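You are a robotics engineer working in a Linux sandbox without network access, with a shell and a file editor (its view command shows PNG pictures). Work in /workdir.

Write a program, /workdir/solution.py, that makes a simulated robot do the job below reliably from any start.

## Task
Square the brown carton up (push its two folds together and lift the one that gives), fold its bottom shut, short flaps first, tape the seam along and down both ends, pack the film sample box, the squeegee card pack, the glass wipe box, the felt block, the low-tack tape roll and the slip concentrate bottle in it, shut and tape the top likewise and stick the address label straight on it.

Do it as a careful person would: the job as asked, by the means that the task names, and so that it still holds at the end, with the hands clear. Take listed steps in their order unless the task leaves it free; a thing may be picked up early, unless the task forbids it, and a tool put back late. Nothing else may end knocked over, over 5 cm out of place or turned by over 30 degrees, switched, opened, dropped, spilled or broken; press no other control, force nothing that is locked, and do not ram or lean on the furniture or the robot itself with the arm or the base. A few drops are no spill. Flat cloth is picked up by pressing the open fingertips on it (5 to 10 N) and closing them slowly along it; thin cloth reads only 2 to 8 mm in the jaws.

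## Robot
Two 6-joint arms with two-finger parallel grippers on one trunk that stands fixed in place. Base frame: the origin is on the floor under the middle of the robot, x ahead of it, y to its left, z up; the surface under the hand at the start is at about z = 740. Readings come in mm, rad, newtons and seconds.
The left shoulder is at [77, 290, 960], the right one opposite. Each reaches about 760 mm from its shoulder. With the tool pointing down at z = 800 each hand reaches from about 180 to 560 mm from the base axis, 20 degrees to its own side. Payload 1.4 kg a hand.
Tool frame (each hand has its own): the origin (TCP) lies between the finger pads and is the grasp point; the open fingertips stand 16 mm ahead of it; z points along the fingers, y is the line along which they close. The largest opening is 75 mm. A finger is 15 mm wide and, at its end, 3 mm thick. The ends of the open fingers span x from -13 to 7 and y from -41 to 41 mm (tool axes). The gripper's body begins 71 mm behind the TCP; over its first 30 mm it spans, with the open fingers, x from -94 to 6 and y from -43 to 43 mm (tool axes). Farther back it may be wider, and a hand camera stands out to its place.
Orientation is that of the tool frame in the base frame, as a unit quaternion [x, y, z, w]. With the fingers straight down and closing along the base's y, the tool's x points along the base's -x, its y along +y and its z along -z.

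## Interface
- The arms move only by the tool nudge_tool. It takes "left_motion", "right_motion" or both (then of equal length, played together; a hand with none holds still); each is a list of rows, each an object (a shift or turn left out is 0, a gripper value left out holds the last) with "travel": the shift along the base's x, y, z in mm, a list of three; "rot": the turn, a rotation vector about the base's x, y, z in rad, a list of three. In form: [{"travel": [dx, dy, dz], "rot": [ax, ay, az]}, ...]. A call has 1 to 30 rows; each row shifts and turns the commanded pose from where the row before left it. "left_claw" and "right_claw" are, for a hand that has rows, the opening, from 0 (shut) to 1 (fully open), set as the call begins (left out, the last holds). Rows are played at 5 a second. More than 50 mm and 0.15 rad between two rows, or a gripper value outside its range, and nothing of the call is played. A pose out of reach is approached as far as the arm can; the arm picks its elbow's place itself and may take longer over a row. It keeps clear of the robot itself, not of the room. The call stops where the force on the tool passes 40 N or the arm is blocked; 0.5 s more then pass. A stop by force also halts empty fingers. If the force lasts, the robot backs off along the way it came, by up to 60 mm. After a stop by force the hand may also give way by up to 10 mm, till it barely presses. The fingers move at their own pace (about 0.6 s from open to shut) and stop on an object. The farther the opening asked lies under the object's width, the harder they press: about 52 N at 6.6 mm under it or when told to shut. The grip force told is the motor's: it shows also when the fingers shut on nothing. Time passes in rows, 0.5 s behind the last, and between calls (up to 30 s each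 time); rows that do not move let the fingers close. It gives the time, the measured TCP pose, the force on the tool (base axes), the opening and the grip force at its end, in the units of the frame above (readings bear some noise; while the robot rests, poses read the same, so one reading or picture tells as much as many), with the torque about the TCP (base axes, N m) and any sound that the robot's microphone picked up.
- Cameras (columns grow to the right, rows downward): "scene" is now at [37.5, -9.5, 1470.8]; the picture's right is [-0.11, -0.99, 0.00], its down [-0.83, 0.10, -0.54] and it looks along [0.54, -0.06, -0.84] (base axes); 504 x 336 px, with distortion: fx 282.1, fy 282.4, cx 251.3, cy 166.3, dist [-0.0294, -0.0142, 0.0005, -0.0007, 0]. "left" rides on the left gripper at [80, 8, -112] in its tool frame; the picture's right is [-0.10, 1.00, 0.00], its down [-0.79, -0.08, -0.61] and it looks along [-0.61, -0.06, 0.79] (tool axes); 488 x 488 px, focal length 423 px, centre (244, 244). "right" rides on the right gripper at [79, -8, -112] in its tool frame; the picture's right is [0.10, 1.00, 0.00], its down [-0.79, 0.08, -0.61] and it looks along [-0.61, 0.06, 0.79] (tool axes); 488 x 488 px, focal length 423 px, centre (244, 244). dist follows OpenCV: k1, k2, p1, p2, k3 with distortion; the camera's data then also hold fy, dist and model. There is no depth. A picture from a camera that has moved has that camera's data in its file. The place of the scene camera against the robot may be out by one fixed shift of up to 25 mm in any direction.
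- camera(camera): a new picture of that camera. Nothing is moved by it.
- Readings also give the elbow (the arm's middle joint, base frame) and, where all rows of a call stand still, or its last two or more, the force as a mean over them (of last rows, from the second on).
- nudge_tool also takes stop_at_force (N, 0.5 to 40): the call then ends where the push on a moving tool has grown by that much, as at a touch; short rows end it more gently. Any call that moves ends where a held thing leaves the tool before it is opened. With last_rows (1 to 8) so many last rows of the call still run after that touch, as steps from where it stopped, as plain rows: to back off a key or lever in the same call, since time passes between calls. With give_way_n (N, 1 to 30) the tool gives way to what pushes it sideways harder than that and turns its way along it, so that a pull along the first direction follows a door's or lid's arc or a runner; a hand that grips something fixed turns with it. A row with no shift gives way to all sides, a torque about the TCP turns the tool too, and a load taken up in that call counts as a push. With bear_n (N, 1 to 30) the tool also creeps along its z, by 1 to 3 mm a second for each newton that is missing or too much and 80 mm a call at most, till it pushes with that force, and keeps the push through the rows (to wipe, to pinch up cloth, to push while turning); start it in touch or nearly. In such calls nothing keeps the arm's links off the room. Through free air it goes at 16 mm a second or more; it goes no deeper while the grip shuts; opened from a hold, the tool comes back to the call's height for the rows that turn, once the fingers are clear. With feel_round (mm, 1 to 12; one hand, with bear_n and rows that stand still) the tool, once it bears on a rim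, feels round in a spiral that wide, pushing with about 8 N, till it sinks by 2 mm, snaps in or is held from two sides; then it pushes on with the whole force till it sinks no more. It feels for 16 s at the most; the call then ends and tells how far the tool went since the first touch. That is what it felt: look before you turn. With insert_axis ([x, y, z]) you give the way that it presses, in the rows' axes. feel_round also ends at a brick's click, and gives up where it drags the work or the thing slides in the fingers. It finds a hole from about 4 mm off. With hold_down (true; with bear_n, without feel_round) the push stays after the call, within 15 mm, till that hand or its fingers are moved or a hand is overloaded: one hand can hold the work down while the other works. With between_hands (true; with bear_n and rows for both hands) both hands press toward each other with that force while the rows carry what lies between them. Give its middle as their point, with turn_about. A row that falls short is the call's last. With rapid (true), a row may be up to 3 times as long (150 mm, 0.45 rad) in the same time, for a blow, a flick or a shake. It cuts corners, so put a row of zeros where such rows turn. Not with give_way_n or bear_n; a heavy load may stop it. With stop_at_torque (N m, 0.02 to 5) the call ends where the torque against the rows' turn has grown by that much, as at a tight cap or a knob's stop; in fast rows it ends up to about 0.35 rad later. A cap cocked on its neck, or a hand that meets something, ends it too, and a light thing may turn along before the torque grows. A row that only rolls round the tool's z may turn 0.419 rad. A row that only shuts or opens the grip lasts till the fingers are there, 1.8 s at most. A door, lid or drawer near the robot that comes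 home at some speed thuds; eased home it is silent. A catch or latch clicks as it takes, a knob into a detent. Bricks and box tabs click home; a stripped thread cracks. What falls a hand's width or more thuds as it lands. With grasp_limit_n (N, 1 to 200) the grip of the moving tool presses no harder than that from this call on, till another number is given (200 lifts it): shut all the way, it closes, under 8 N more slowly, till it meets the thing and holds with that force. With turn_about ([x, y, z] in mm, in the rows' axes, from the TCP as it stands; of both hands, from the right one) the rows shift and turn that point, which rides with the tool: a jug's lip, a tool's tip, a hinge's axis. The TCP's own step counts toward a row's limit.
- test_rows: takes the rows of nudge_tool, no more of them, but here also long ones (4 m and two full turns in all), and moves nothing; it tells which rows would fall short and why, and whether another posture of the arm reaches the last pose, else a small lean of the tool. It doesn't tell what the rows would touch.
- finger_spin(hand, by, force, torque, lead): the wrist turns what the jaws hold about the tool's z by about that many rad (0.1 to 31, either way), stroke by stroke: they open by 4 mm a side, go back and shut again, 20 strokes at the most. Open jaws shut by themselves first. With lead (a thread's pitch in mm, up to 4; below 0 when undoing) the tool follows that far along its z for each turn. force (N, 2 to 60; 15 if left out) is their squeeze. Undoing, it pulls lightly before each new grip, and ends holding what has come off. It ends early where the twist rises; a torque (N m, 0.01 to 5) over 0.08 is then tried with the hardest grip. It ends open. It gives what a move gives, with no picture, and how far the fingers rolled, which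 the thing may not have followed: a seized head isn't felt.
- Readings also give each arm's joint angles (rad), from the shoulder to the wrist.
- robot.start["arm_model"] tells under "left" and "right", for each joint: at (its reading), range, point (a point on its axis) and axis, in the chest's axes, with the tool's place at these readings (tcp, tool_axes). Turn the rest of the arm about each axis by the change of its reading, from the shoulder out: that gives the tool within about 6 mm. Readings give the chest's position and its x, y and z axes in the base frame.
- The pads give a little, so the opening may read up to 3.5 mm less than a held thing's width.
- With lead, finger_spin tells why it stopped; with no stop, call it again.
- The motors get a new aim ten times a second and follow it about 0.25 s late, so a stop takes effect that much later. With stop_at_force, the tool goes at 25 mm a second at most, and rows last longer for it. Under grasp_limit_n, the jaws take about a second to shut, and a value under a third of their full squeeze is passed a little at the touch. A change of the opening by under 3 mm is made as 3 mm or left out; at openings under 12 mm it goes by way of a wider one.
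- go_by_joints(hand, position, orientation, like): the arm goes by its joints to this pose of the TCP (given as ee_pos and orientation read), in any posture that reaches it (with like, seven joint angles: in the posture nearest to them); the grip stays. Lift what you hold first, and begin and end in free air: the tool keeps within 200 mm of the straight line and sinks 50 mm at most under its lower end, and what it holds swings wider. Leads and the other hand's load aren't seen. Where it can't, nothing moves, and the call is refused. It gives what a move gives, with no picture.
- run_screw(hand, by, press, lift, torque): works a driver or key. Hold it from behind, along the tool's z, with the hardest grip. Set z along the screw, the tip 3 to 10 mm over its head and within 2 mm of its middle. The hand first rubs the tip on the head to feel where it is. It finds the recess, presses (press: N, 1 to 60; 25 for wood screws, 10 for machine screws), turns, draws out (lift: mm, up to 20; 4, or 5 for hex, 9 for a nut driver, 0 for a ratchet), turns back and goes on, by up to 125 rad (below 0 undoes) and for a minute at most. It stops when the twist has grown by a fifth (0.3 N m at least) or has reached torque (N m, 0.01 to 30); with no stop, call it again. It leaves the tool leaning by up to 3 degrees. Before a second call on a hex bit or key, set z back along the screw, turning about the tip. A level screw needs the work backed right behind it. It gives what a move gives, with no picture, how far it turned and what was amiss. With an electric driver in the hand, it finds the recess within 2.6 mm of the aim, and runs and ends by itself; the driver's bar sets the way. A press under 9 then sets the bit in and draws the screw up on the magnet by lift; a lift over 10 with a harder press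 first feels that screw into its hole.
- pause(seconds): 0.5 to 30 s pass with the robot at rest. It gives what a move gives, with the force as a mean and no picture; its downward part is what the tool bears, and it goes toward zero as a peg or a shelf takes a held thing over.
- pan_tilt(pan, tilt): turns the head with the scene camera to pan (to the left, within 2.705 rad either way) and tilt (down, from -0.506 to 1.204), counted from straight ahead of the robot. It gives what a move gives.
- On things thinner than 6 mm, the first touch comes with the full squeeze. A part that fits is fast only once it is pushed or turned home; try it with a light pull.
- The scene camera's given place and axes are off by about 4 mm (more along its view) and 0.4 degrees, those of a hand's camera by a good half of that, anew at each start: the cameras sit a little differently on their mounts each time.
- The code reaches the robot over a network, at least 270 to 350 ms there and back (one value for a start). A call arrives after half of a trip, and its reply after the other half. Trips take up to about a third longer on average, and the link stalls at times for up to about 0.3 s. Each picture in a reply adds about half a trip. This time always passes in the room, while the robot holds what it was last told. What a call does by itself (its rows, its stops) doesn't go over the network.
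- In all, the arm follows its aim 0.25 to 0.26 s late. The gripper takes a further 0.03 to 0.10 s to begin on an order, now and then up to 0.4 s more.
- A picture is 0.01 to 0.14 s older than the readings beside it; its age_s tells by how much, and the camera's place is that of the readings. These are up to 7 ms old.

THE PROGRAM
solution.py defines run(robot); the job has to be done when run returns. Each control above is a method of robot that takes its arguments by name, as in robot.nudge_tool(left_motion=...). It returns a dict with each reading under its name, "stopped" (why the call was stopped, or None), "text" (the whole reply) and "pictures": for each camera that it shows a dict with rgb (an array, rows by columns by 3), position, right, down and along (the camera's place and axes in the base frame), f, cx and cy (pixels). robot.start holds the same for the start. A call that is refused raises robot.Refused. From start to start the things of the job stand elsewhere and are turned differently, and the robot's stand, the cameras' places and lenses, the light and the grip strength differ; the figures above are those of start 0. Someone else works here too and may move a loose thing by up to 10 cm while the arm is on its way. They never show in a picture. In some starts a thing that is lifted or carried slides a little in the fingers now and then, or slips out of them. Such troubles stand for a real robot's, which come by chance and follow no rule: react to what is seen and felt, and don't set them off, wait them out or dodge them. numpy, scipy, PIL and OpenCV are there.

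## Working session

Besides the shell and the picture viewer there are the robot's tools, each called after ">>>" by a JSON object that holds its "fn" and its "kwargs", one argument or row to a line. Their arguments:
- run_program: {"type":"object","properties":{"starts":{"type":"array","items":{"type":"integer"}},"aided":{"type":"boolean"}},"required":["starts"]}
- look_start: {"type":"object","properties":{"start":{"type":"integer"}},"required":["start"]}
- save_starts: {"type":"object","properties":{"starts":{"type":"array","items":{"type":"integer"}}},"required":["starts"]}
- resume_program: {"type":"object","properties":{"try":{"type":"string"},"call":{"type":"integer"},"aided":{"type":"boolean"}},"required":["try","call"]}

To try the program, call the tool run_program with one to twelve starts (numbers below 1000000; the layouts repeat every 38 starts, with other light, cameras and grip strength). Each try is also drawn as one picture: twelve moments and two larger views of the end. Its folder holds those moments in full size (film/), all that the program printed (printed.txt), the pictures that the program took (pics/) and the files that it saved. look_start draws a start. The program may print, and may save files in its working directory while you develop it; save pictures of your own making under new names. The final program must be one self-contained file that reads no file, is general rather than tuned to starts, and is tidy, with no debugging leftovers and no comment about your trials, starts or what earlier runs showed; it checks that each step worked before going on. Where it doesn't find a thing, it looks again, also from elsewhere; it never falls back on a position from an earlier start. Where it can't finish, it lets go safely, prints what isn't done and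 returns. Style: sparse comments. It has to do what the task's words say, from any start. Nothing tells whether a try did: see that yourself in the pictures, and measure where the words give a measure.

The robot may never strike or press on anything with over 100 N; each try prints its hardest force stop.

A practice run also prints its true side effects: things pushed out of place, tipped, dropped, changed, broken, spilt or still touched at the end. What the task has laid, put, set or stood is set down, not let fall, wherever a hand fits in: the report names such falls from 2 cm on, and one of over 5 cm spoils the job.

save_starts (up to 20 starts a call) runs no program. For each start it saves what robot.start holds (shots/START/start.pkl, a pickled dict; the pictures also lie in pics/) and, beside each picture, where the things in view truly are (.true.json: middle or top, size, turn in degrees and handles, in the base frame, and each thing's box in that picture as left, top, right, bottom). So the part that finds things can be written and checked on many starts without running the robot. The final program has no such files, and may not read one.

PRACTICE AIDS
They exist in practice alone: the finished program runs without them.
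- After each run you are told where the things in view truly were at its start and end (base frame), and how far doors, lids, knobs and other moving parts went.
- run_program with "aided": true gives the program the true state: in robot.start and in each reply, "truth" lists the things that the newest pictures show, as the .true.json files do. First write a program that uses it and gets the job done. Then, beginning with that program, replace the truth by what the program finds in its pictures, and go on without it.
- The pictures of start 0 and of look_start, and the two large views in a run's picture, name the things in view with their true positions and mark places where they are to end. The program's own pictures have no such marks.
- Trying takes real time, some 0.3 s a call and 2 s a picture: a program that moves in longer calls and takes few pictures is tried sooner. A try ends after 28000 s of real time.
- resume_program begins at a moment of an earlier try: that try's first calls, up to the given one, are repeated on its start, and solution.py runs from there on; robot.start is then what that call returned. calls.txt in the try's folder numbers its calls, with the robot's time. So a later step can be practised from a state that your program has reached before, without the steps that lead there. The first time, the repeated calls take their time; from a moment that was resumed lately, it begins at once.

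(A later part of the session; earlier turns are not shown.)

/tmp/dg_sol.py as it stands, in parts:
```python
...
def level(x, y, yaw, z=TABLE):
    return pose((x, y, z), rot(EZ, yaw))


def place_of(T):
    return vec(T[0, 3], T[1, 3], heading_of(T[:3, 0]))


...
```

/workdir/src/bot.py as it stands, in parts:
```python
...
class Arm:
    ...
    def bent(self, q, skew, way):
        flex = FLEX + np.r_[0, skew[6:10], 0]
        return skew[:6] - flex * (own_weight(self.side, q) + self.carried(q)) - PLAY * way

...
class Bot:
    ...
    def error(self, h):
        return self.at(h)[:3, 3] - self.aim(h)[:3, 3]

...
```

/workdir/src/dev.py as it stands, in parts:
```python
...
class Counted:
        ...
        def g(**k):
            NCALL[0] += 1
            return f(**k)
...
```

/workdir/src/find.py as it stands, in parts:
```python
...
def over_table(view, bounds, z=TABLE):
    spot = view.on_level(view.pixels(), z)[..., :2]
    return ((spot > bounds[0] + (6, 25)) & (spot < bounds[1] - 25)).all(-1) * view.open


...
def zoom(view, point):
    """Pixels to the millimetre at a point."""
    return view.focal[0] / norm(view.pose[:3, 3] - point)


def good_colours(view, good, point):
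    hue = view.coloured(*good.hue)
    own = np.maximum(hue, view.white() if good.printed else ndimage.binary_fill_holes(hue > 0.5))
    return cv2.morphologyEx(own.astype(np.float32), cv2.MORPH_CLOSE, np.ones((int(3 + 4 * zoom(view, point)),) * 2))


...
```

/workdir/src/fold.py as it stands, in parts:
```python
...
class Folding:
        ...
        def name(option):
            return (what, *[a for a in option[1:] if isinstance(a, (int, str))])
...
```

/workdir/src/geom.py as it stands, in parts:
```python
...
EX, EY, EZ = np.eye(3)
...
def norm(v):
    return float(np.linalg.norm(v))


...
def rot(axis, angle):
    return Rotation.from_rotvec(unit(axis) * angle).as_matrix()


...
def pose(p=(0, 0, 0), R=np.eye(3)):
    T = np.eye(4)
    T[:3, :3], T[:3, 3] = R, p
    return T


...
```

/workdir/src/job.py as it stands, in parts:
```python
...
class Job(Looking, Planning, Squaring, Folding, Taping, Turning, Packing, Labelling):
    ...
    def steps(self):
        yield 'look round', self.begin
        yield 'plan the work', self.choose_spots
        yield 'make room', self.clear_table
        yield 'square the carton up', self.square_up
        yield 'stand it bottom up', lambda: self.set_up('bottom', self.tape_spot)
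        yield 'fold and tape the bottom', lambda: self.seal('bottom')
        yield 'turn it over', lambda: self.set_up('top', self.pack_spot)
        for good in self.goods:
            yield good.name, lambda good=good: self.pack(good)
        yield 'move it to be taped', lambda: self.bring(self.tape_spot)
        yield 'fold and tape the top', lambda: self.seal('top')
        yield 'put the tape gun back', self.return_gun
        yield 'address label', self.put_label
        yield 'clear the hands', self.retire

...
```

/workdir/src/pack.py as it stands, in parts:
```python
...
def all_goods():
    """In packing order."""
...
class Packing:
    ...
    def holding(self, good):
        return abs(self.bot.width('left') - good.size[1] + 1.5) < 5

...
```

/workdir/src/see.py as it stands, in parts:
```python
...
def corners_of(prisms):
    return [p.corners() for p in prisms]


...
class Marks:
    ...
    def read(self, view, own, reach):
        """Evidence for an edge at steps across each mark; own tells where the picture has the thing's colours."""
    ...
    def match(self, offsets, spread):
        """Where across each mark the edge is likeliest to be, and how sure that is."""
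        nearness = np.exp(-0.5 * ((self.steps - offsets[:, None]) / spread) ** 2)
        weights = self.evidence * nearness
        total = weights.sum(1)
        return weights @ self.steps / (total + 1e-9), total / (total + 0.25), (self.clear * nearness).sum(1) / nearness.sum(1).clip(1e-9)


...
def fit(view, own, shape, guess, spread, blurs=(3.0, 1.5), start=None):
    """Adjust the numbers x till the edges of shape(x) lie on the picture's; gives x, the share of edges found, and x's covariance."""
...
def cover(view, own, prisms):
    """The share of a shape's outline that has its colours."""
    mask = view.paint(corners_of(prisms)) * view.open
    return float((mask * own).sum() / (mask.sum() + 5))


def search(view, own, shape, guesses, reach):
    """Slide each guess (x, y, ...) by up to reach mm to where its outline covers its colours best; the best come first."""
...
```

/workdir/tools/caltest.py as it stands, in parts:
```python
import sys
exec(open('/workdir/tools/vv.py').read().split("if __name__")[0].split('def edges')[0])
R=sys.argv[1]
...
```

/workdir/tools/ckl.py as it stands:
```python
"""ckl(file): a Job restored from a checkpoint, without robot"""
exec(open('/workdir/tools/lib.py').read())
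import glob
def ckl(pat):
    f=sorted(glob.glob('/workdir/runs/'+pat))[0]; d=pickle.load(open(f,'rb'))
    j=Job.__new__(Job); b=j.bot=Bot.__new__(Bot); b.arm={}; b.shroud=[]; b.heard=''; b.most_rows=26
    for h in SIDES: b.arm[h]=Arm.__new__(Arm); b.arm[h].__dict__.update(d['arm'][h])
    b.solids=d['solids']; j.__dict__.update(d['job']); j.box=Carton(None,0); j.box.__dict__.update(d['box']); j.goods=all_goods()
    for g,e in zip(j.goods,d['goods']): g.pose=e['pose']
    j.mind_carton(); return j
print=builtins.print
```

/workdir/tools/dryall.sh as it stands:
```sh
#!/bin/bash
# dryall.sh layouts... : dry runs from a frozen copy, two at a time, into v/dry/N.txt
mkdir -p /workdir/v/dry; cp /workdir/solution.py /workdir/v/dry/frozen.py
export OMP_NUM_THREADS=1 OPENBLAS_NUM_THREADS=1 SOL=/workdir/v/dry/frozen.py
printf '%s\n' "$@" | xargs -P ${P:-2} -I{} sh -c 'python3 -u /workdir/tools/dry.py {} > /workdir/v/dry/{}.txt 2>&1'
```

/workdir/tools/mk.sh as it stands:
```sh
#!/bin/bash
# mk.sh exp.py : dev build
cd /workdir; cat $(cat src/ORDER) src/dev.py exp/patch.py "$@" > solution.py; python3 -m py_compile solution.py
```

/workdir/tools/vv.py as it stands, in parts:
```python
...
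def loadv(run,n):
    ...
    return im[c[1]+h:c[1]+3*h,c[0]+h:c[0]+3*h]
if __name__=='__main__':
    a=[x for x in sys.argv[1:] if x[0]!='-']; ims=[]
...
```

View /workdir/v/a.png

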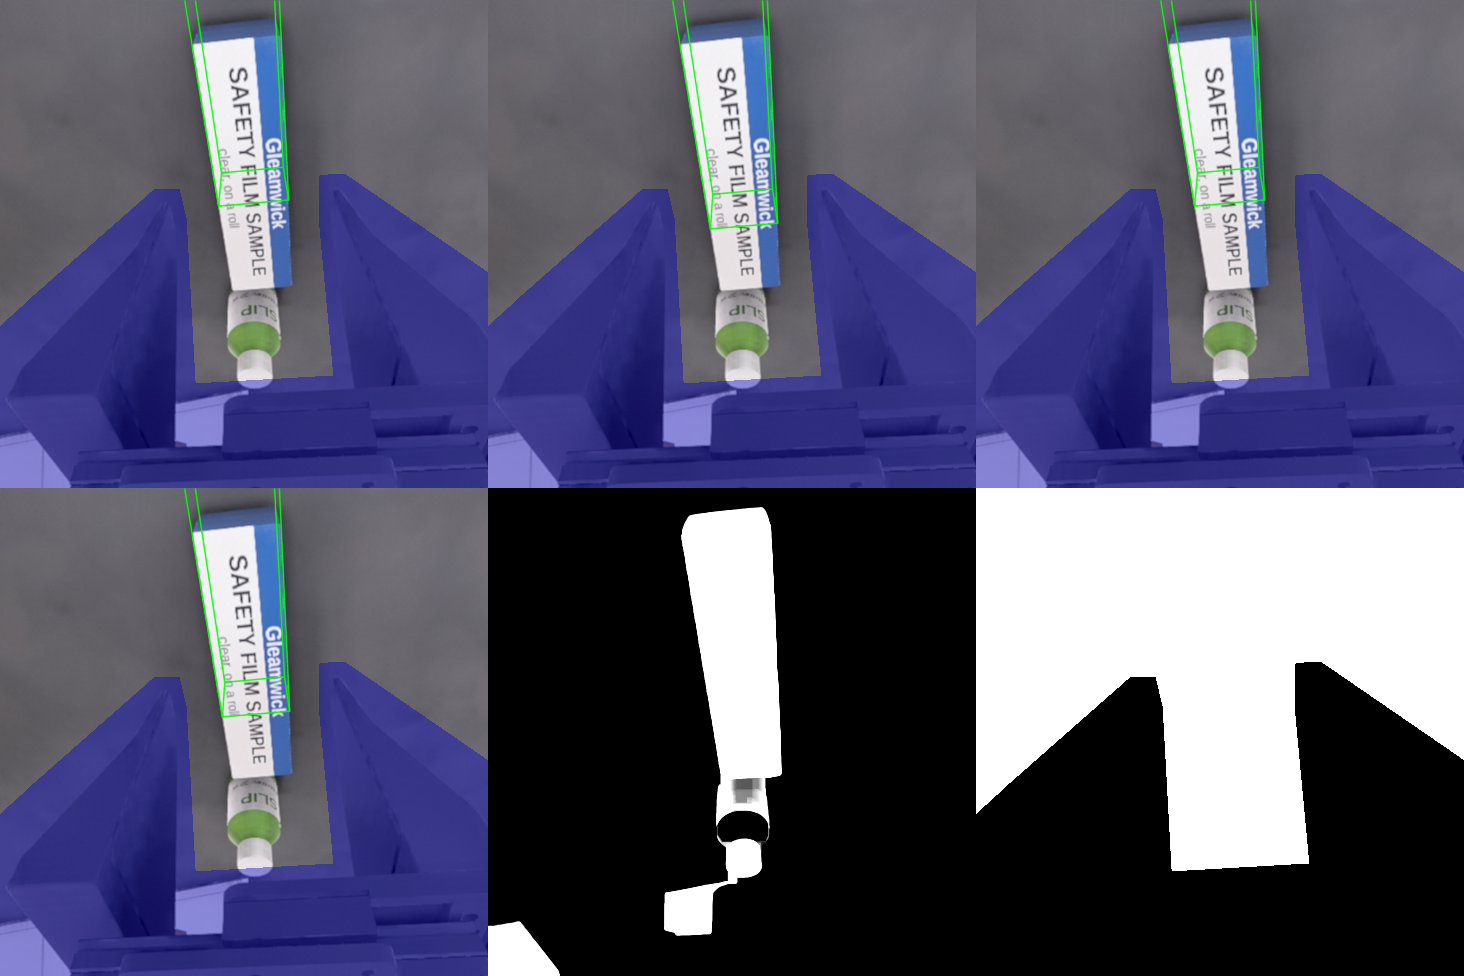

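```bash
cd /workdir; export OMP_NUM_THREADS=1; tools/e <<'E'
sub('sight','''        fits = [fit(view, own, shape, start, spread, (5 * blur, 2.5 * blur, blur)) for start in [guess] + search(view, own, shape, [guess], 50)]
        x, share, _ = max(fits, key=lambda f: f[1] + cover(view, own, shape(f[0])))
''','''        farther = search(view, own, shape, [guess + k * rot(EZ, guess[2]) @ EX for k in (-80, -40, 40, 80)], 30)[:2]
        starts = [guess] + search(view, own, shape, [guess], 50) + farther
        fits = [fit(view, own, shape, start, spread, (5 * blur, 2.5 * blur, blur)) for start in starts]
        x, share, _ = max(fits, key=lambda f: f[1] + cover(view, own, shape(f[0])) - 0.002 * min(norm((f[0] - guess)[:2]), 50))
''')
sub('pack','''        if self.holding(good) and b.error('left')[2] > 9:''','''        if self.holding(good) and b.error('left')[2] > 9 and good.slot[0] < 0 == good.slot[2]:''')
E
cat > /tmp/t2.py <<'E'
import re,sys,time
exec(open('/workdir/tools/vv.py').read().split("if __name__")[0])
exec(open('/workdir/tools/ckl.py').read().split("if __name__")[0].replace("exec(open","#"))
def conf(view,own,shape,guess,spread,new):
    blur=max(1.0, zoom(view, np.concatenate(corners_of(shape(guess))).mean(0)))
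    farther = search(view, own, shape, [guess + k * rot(EZ, guess[2]) @ EX for k in (-80, -40, 40, 80)], 30)[:2] if new else []
    starts = [guess] + search(view, own, shape, [guess], 50) + farther
    fits = [fit(view, own, shape, start, spread, (5 * blur, 2.5 * blur, blur)) for start in starts]
    x, share, _ = max(fits, key=lambda f: f[1] + cover(view, own, shape(f[0])) - new*0.002 * min(norm((f[0] - guess)[:2]), 50))
    return x,round(share,2),round(cover(view,own,shape(x)),2)
import glob
for run in sorted(glob.glob('/workdir/runs/101_*')):
    log=open(run+'/log.txt').read().split('\n')
    last=None
    for i,l in enumerate(log):
        m=re.match(r'CK (.*) (\d+)s',l)
        if m: last=(m.group(1),int(m.group(2)),i)
        m=re.match(r'\s*confirm v(\d+)',l)
        if m and last and i==last[2]+1 or m and last and last[0] in [g.name for g in all_goods()]+['turn it over'] and not any('confirm' in k or 'shift' in k or 'choose' in k for k in log[last[2]+1:i]):
            names=['turn it over']+[g.name for g in all_goods()]
            if last[0] not in names[:-1]: continue
            f=glob.glob(run+'/ck_*_'+last[0].replace(' ','-')+'.pkl')[0]
            j=ckl(f.split('runs/')[1]); good=j.goods[names.index(last[0])]
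            view=loadv(run,int(m.group(1))); view.worktop=over_table(view,j.bounds)
            shape=lambda x: good.shape(level(*x)); own=good_colours(view,good,good.pose[:3,3]); g=place_of(good.pose)
            sp=(8, 8, 1e-3 if good.is_round else 0.1)
            a=conf(view,own,shape,g,sp,0); t=time.time(); c=conf(view,own,shape,g,sp,1)
            print(run[-3:],good.name[:5],m.group(1),g[:2].round(),a,c,'%.1fs'%(time.time()-t),'DIFF'*int(norm(a[0]-c[0])>2))
E
timeout 500 python3 /tmp/t2.py
```

```text
152 low-t 75 [476. 299.] (array([475.4, 299.3,  -0. ]), 0.89, 0.97) (array([475.4, 299.3,  -0. ]), 0.89, 0.97) 0.1s 
152 squee 80 [494. 400.] (array([490.5, 402.2,   0.2]), 0.97, 0.99) (array([490.5, 402.2,   0.2]), 0.97, 0.99) 0.2s 
152 slip  132 [325. 247.] (array([325.7, 247.8,   0. ]), 0.87, 0.94) (array([325.7, 247.8,   0. ]), 0.87, 0.94) 0.2s 
159 glass 69 [482. 249.] (array([488.8, 187.9,   1.9]), 0.96, 0.96) (array([488.8, 187.9,   1.9]), 0.96, 0.96) 0.1s 
159 low-t 75 [675. 224.] (array([674.7, 224.5,  -0.1]), 0.74, 0.95) (array([674.7, 224.5,  -0.1]), 0.74, 0.95) 0.1s 
159 squee 80 [525. 365.] (array([523.2, 362.8,   0.1]), 0.94, 0.98) (array([523.2, 362.8,   0.1]), 0.94, 0.98) 0.1s 
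159 film  85 [323. 361.] (array([319.9, 360.6,   0.2]), 0.97, 0.99) (array([319.9, 360.6,   0.2]), 0.97, 0.99) 0.1s 
159 felt  90 [406. 284.] (array([406.3, 285. ,   1.8]), 0.77, 0.81) (array([406.3, 285. ,   1.8]), 0.77, 0.81) 0.1s 
167 low-t 86 [310. 397.] (array([310.8, 398.5,  -0. ]), 0.92, 0.98) (array([310.8, 398.5,  -0. ]), 0.92, 0.98) 0.1s 
167 squee 91 [477. 324.] (array([476.6, 326.3,   0.2]), 0.96, 0.99) (array([476.6, 326.3,   0.2]), 0.96, 0.99) 0.1s 
167 film  96 [595. 400.] (array([596. , 400.6,   1.2]), 0.97, 0.98) (array([596. , 400.6,   1.2]), 0.97, 0.98) 0.1s 
167 felt  101 [360. 251.] (array([361.2, 251.6,   2.7]), 0.93, 0.99) (array([361.2, 251.6,   2.7]), 0.93, 0.99) 0.1s 
168 glass 78 [617. 182.] (array([619.8, 180.2,  -0.2]), 0.96, 0.98) (array([619.8, 180.2,  -0.2]), 0.96, 0.98) 0.1s 
168 low-t 83 [449. 203.] (array([453.4, 200.9,   0. ]), 0.94, 1.0) (array([453.4, 200.9,   0. ]), 0.94, 1.0) 0.1s 
168 felt  112 [441. 386.] (array([447. , 385.4,   0.2]), 0.96, 0.99) (array([447. , 385.4,   0.2]), 0.96, 0.99) 0.1s 
168 slip  117 [429. 286.] (array([431.2, 285. ,   0. ]), 0.92, 0.97) (array([431.2, 285. ,   0. ]), 0.92, 0.97) 0.2s 
169 low-t 66 [528. 310.] (array([530.4, 309.6,   0. ]), 0.96, 0.99) (array([530.4, 309.6,   0. ]), 0.96, 0.99) 0.1s 
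169 felt  83 [391. 368.] (array([392.5, 367.8,   1.9]), 0.91, 0.98) (array([392.5, 367.8,   1.9]), 0.91, 0.98) 0.1s 
169 slip  88 [520. 406.] (array([523.8, 405.4,  -0. ]), 0.89, 0.95) (array([523.8, 405.4,  -0. ]), 0.89, 0.95) 0.1s 
170 glass 64 [493. 484.] (array([493.7, 484.1,   0.4]), 0.95, 0.96) (array([493.7, 484.1,   0.4]), 0.95, 0.96) 0.1s 
170 low-t 69 [477. 387.] (array([477. , 388.5,   0. ]), 0.77, 0.91) (array([477. , 388.5,   0. ]), 0.77, 0.91) 0.1s 
170 squee 74 [370. 502.] (array([370.6, 500.1,   0.6]), 0.97, 0.99) (array([370.6, 500.1,   0.6]), 0.97, 0.99) 0.1s 
170 film  79 [421. 315.] (array([433. , 313.6,   2.9]), 0.83, 0.86) (array([479.9, 303.4,   2.9]), 0.96, 0.98) 0.2s DIFF
170 felt  84 [292. 347.] (array([292. , 347.2,   2.7]), 0.96, 0.99) (array([292. , 347.2,   2.7]), 0.96, 0.99) 0.1s 
171 low-t 68 [394. 463.] (array([396.3, 464.4,   0. ]), 0.97, 0.98) (array([396.3, 464.4,   0. ]), 0.97, 0.98) 0.1s 
171 squee 73 [581. 293.] (array([582.4, 293.1,   1.8]), 0.97, 0.99) (array([582.4, 293.1,   1.8]), 0.97, 0.99) 0.1s 
171 felt  85 [331. 552.] (array([332.8, 553.5,   0.7]), 0.96, 0.99) (array([332.8, 553.5,   0.7]), 0.96, 0.99) 0.1s 
171 slip  90 [327. 338.] (array([328. , 339.1,   0.1]), 0.9, 0.94) (array([328. , 339.1,   0.1]), 0.9, 0.94) 0.2s 
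172 low-t 70 [492. 321.] (array([489.9, 319.8,   0. ]), 0.76, 0.94) (array([489.9, 319.8,   0. ]), 0.76, 0.94) 0.1s 
172 squee 75 [520. 202.] (array([518.9, 203.5,  -0.3]), 0.95, 0.99) (array([518.9, 203.5,  -0.3]), 0.95, 0.99) 0.1s 
172 film  80 [330. 314.] (array([329.3, 315.4,   0. ]), 0.98, 0.99) (array([329.3, 315.4,   0. ]), 0.98, 0.99) 0.1s 
172 felt  85 [412. 414.] (array([411.7, 414.2,   0.3]), 0.87, 0.97) (array([411.7, 414.2,   0.3]), 0.87, 0.97) 0.1s 
172 slip  90 [309. 405.] (array([306.5, 406.7,   0.4]), 0.79, 0.93) (array([306.5, 406.7,   0.4]), 0.79, 0.93) 0.1s 
173 glass 73 [400. 444.] (array([401.4, 444.7,   3. ]), 0.97, 0.99) (array([401.4, 444.7,   3. ]), 0.97, 0.99) 0.1s 
173 low-t 78 [500. 361.] (array([499.6, 363.8,  -0. ]), 0.96, 0.99) (array([499.6, 363.8,  -0. ]), 0.96, 0.99) 0.1s 
173 squee 83 [488. 169.] (array([487.4, 169.9,   2.8]), 0.97, 1.0) (array([487.4, 169.9,   2.8]), 0.97, 1.0) 0.1s 
173 felt  97 [346. 367.] (array([345. , 369.7,   0.2]), 0.97, 0.99) (array([345. , 369.7,   0.2]), 0.97, 0.99) 0.1s 
173 slip  102 [424. 270.] (array([422.1, 269.8,  -0. ]), 0.91, 0.95) (array([422.1, 269.8,  -0. ]), 0.91, 0.95) 0.1s 
174 glass 68 [624. 379.] (array([616.6, 380. ,   0.1]), 0.89, 0.96) (array([616.6, 380. ,   0.1]), 0.89, 0.96) 0.1s 
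174 low-t 73 [413. 195.] (array([415.1, 196.7,   0. ]), 0.96, 0.99) (array([415.1, 196.7,   0. ]), 0.96, 0.99) 0.1s 
174 film  84 [430. 287.] (array([425.8, 284.5,  -0. ]), 0.98, 0.98) (array([425.8, 284.5,  -0. ]), 0.98, 0.98) 0.1s 
185 glass 73 [485. 482.] (array([492.8, 483.9,   0.4]), 0.93, 0.99) (array([492.8, 483.9,   0.4]), 0.93, 0.99) 0.1s 
185 low-t 78 [621. 371.] (array([626.5, 372. ,  -0. ]), 0.93, 0.99) (array([626.5, 372. ,  -0. ]), 0.93, 0.99) 0.1s 
185 squee 83 [497. 355.] (array([500.2, 353.7,   1.9]), 0.97, 1.0) (array([500.2, 353.7,   1.9]), 0.97, 1.0) 0.1s 
185 film  88 [405. 527.] (array([409.6, 529.2,   0.6]), 0.96, 0.99) (array([409.6, 529.2,   0.6]), 0.96, 0.99) 0.1s 
185 felt  96 [322. 385.] (array([325.2, 385.5,   1.7]), 0.96, 0.99) (array([325.2, 385.5,   1.7]), 0.96, 0.99) 0.1s 
185 slip  101 [273. 502.] (array([277.2, 505.5,  -0. ]), 0.88, 0.94) (array([277.2, 505.5,  -0. ]), 0.88, 0.94) 0.2s 
```

```bash
cd /workdir; export OMP_NUM_THREADS=1; tools/e <<'E'
sub('job','''            free, springy = angle[first] < 35, angle[far] < 79 and not (bent[near] and angle[near] >= 79)
            if free and angle[far] < 35:
''','''            free, springy = angle[first] < 35, angle[far] < 79 and not (bent[near] and angle[near] >= 79)
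            if free and angle[far] < (20 if bent[far] else 35):
''')
sub('job','''            elif free and angle[near] < 35:
''','''            elif free and angle[near] < (20 if bent[near] else 35):
''')
E
sed -i 's/^MAXTRY *= *\[0\]/MAXTRY = [6]/' src/dev.py; grep -n "MAXTRY" src/dev.py exp/full.py; cat exp/full.py exp/patch.py; tools/mk.sh exp/full.py; time P=2 tools/dryall.sh 1 2; tail -n 3 v/dry/1.txt v/dry/2.txt
```

```text
src/dev.py:225:        if attempt >= MAXTRY[0]: raise RuntimeError('too many')
src/dev.py:226:MAXTRY = [6]
UNTIL = None
def run(robot):
    j=DevJob(robot); j.until=getattr(robot,'until',None) if j.fake else UNTIL
    if j.done: patch(j)
    try:
        left=j.work()
        if not j.fake: builtins.print('left:',left[:2]); after(j)
    except Exception as e:
        if j.fake: raise
        builtins.print('FAILED after', j.done[-1:], repr(e)[:100])
def patch(j): pass
def after(j): pass
==> v/dry/1.txt <==
CK address label 1107s cpu 65
CK clear the hands 1112s cpu 65
dry: 460 calls, 1112 s sim, 65.3 s cpu

==> v/dry/2.txt <==
CK address label 1054s cpu 66
CK clear the hands 1058s cpu 66
dry: 430 calls, 1058 s sim, 66.9 s cpu
real	1m7.613s
user	2m10.500s
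sys	0m0.536s
```

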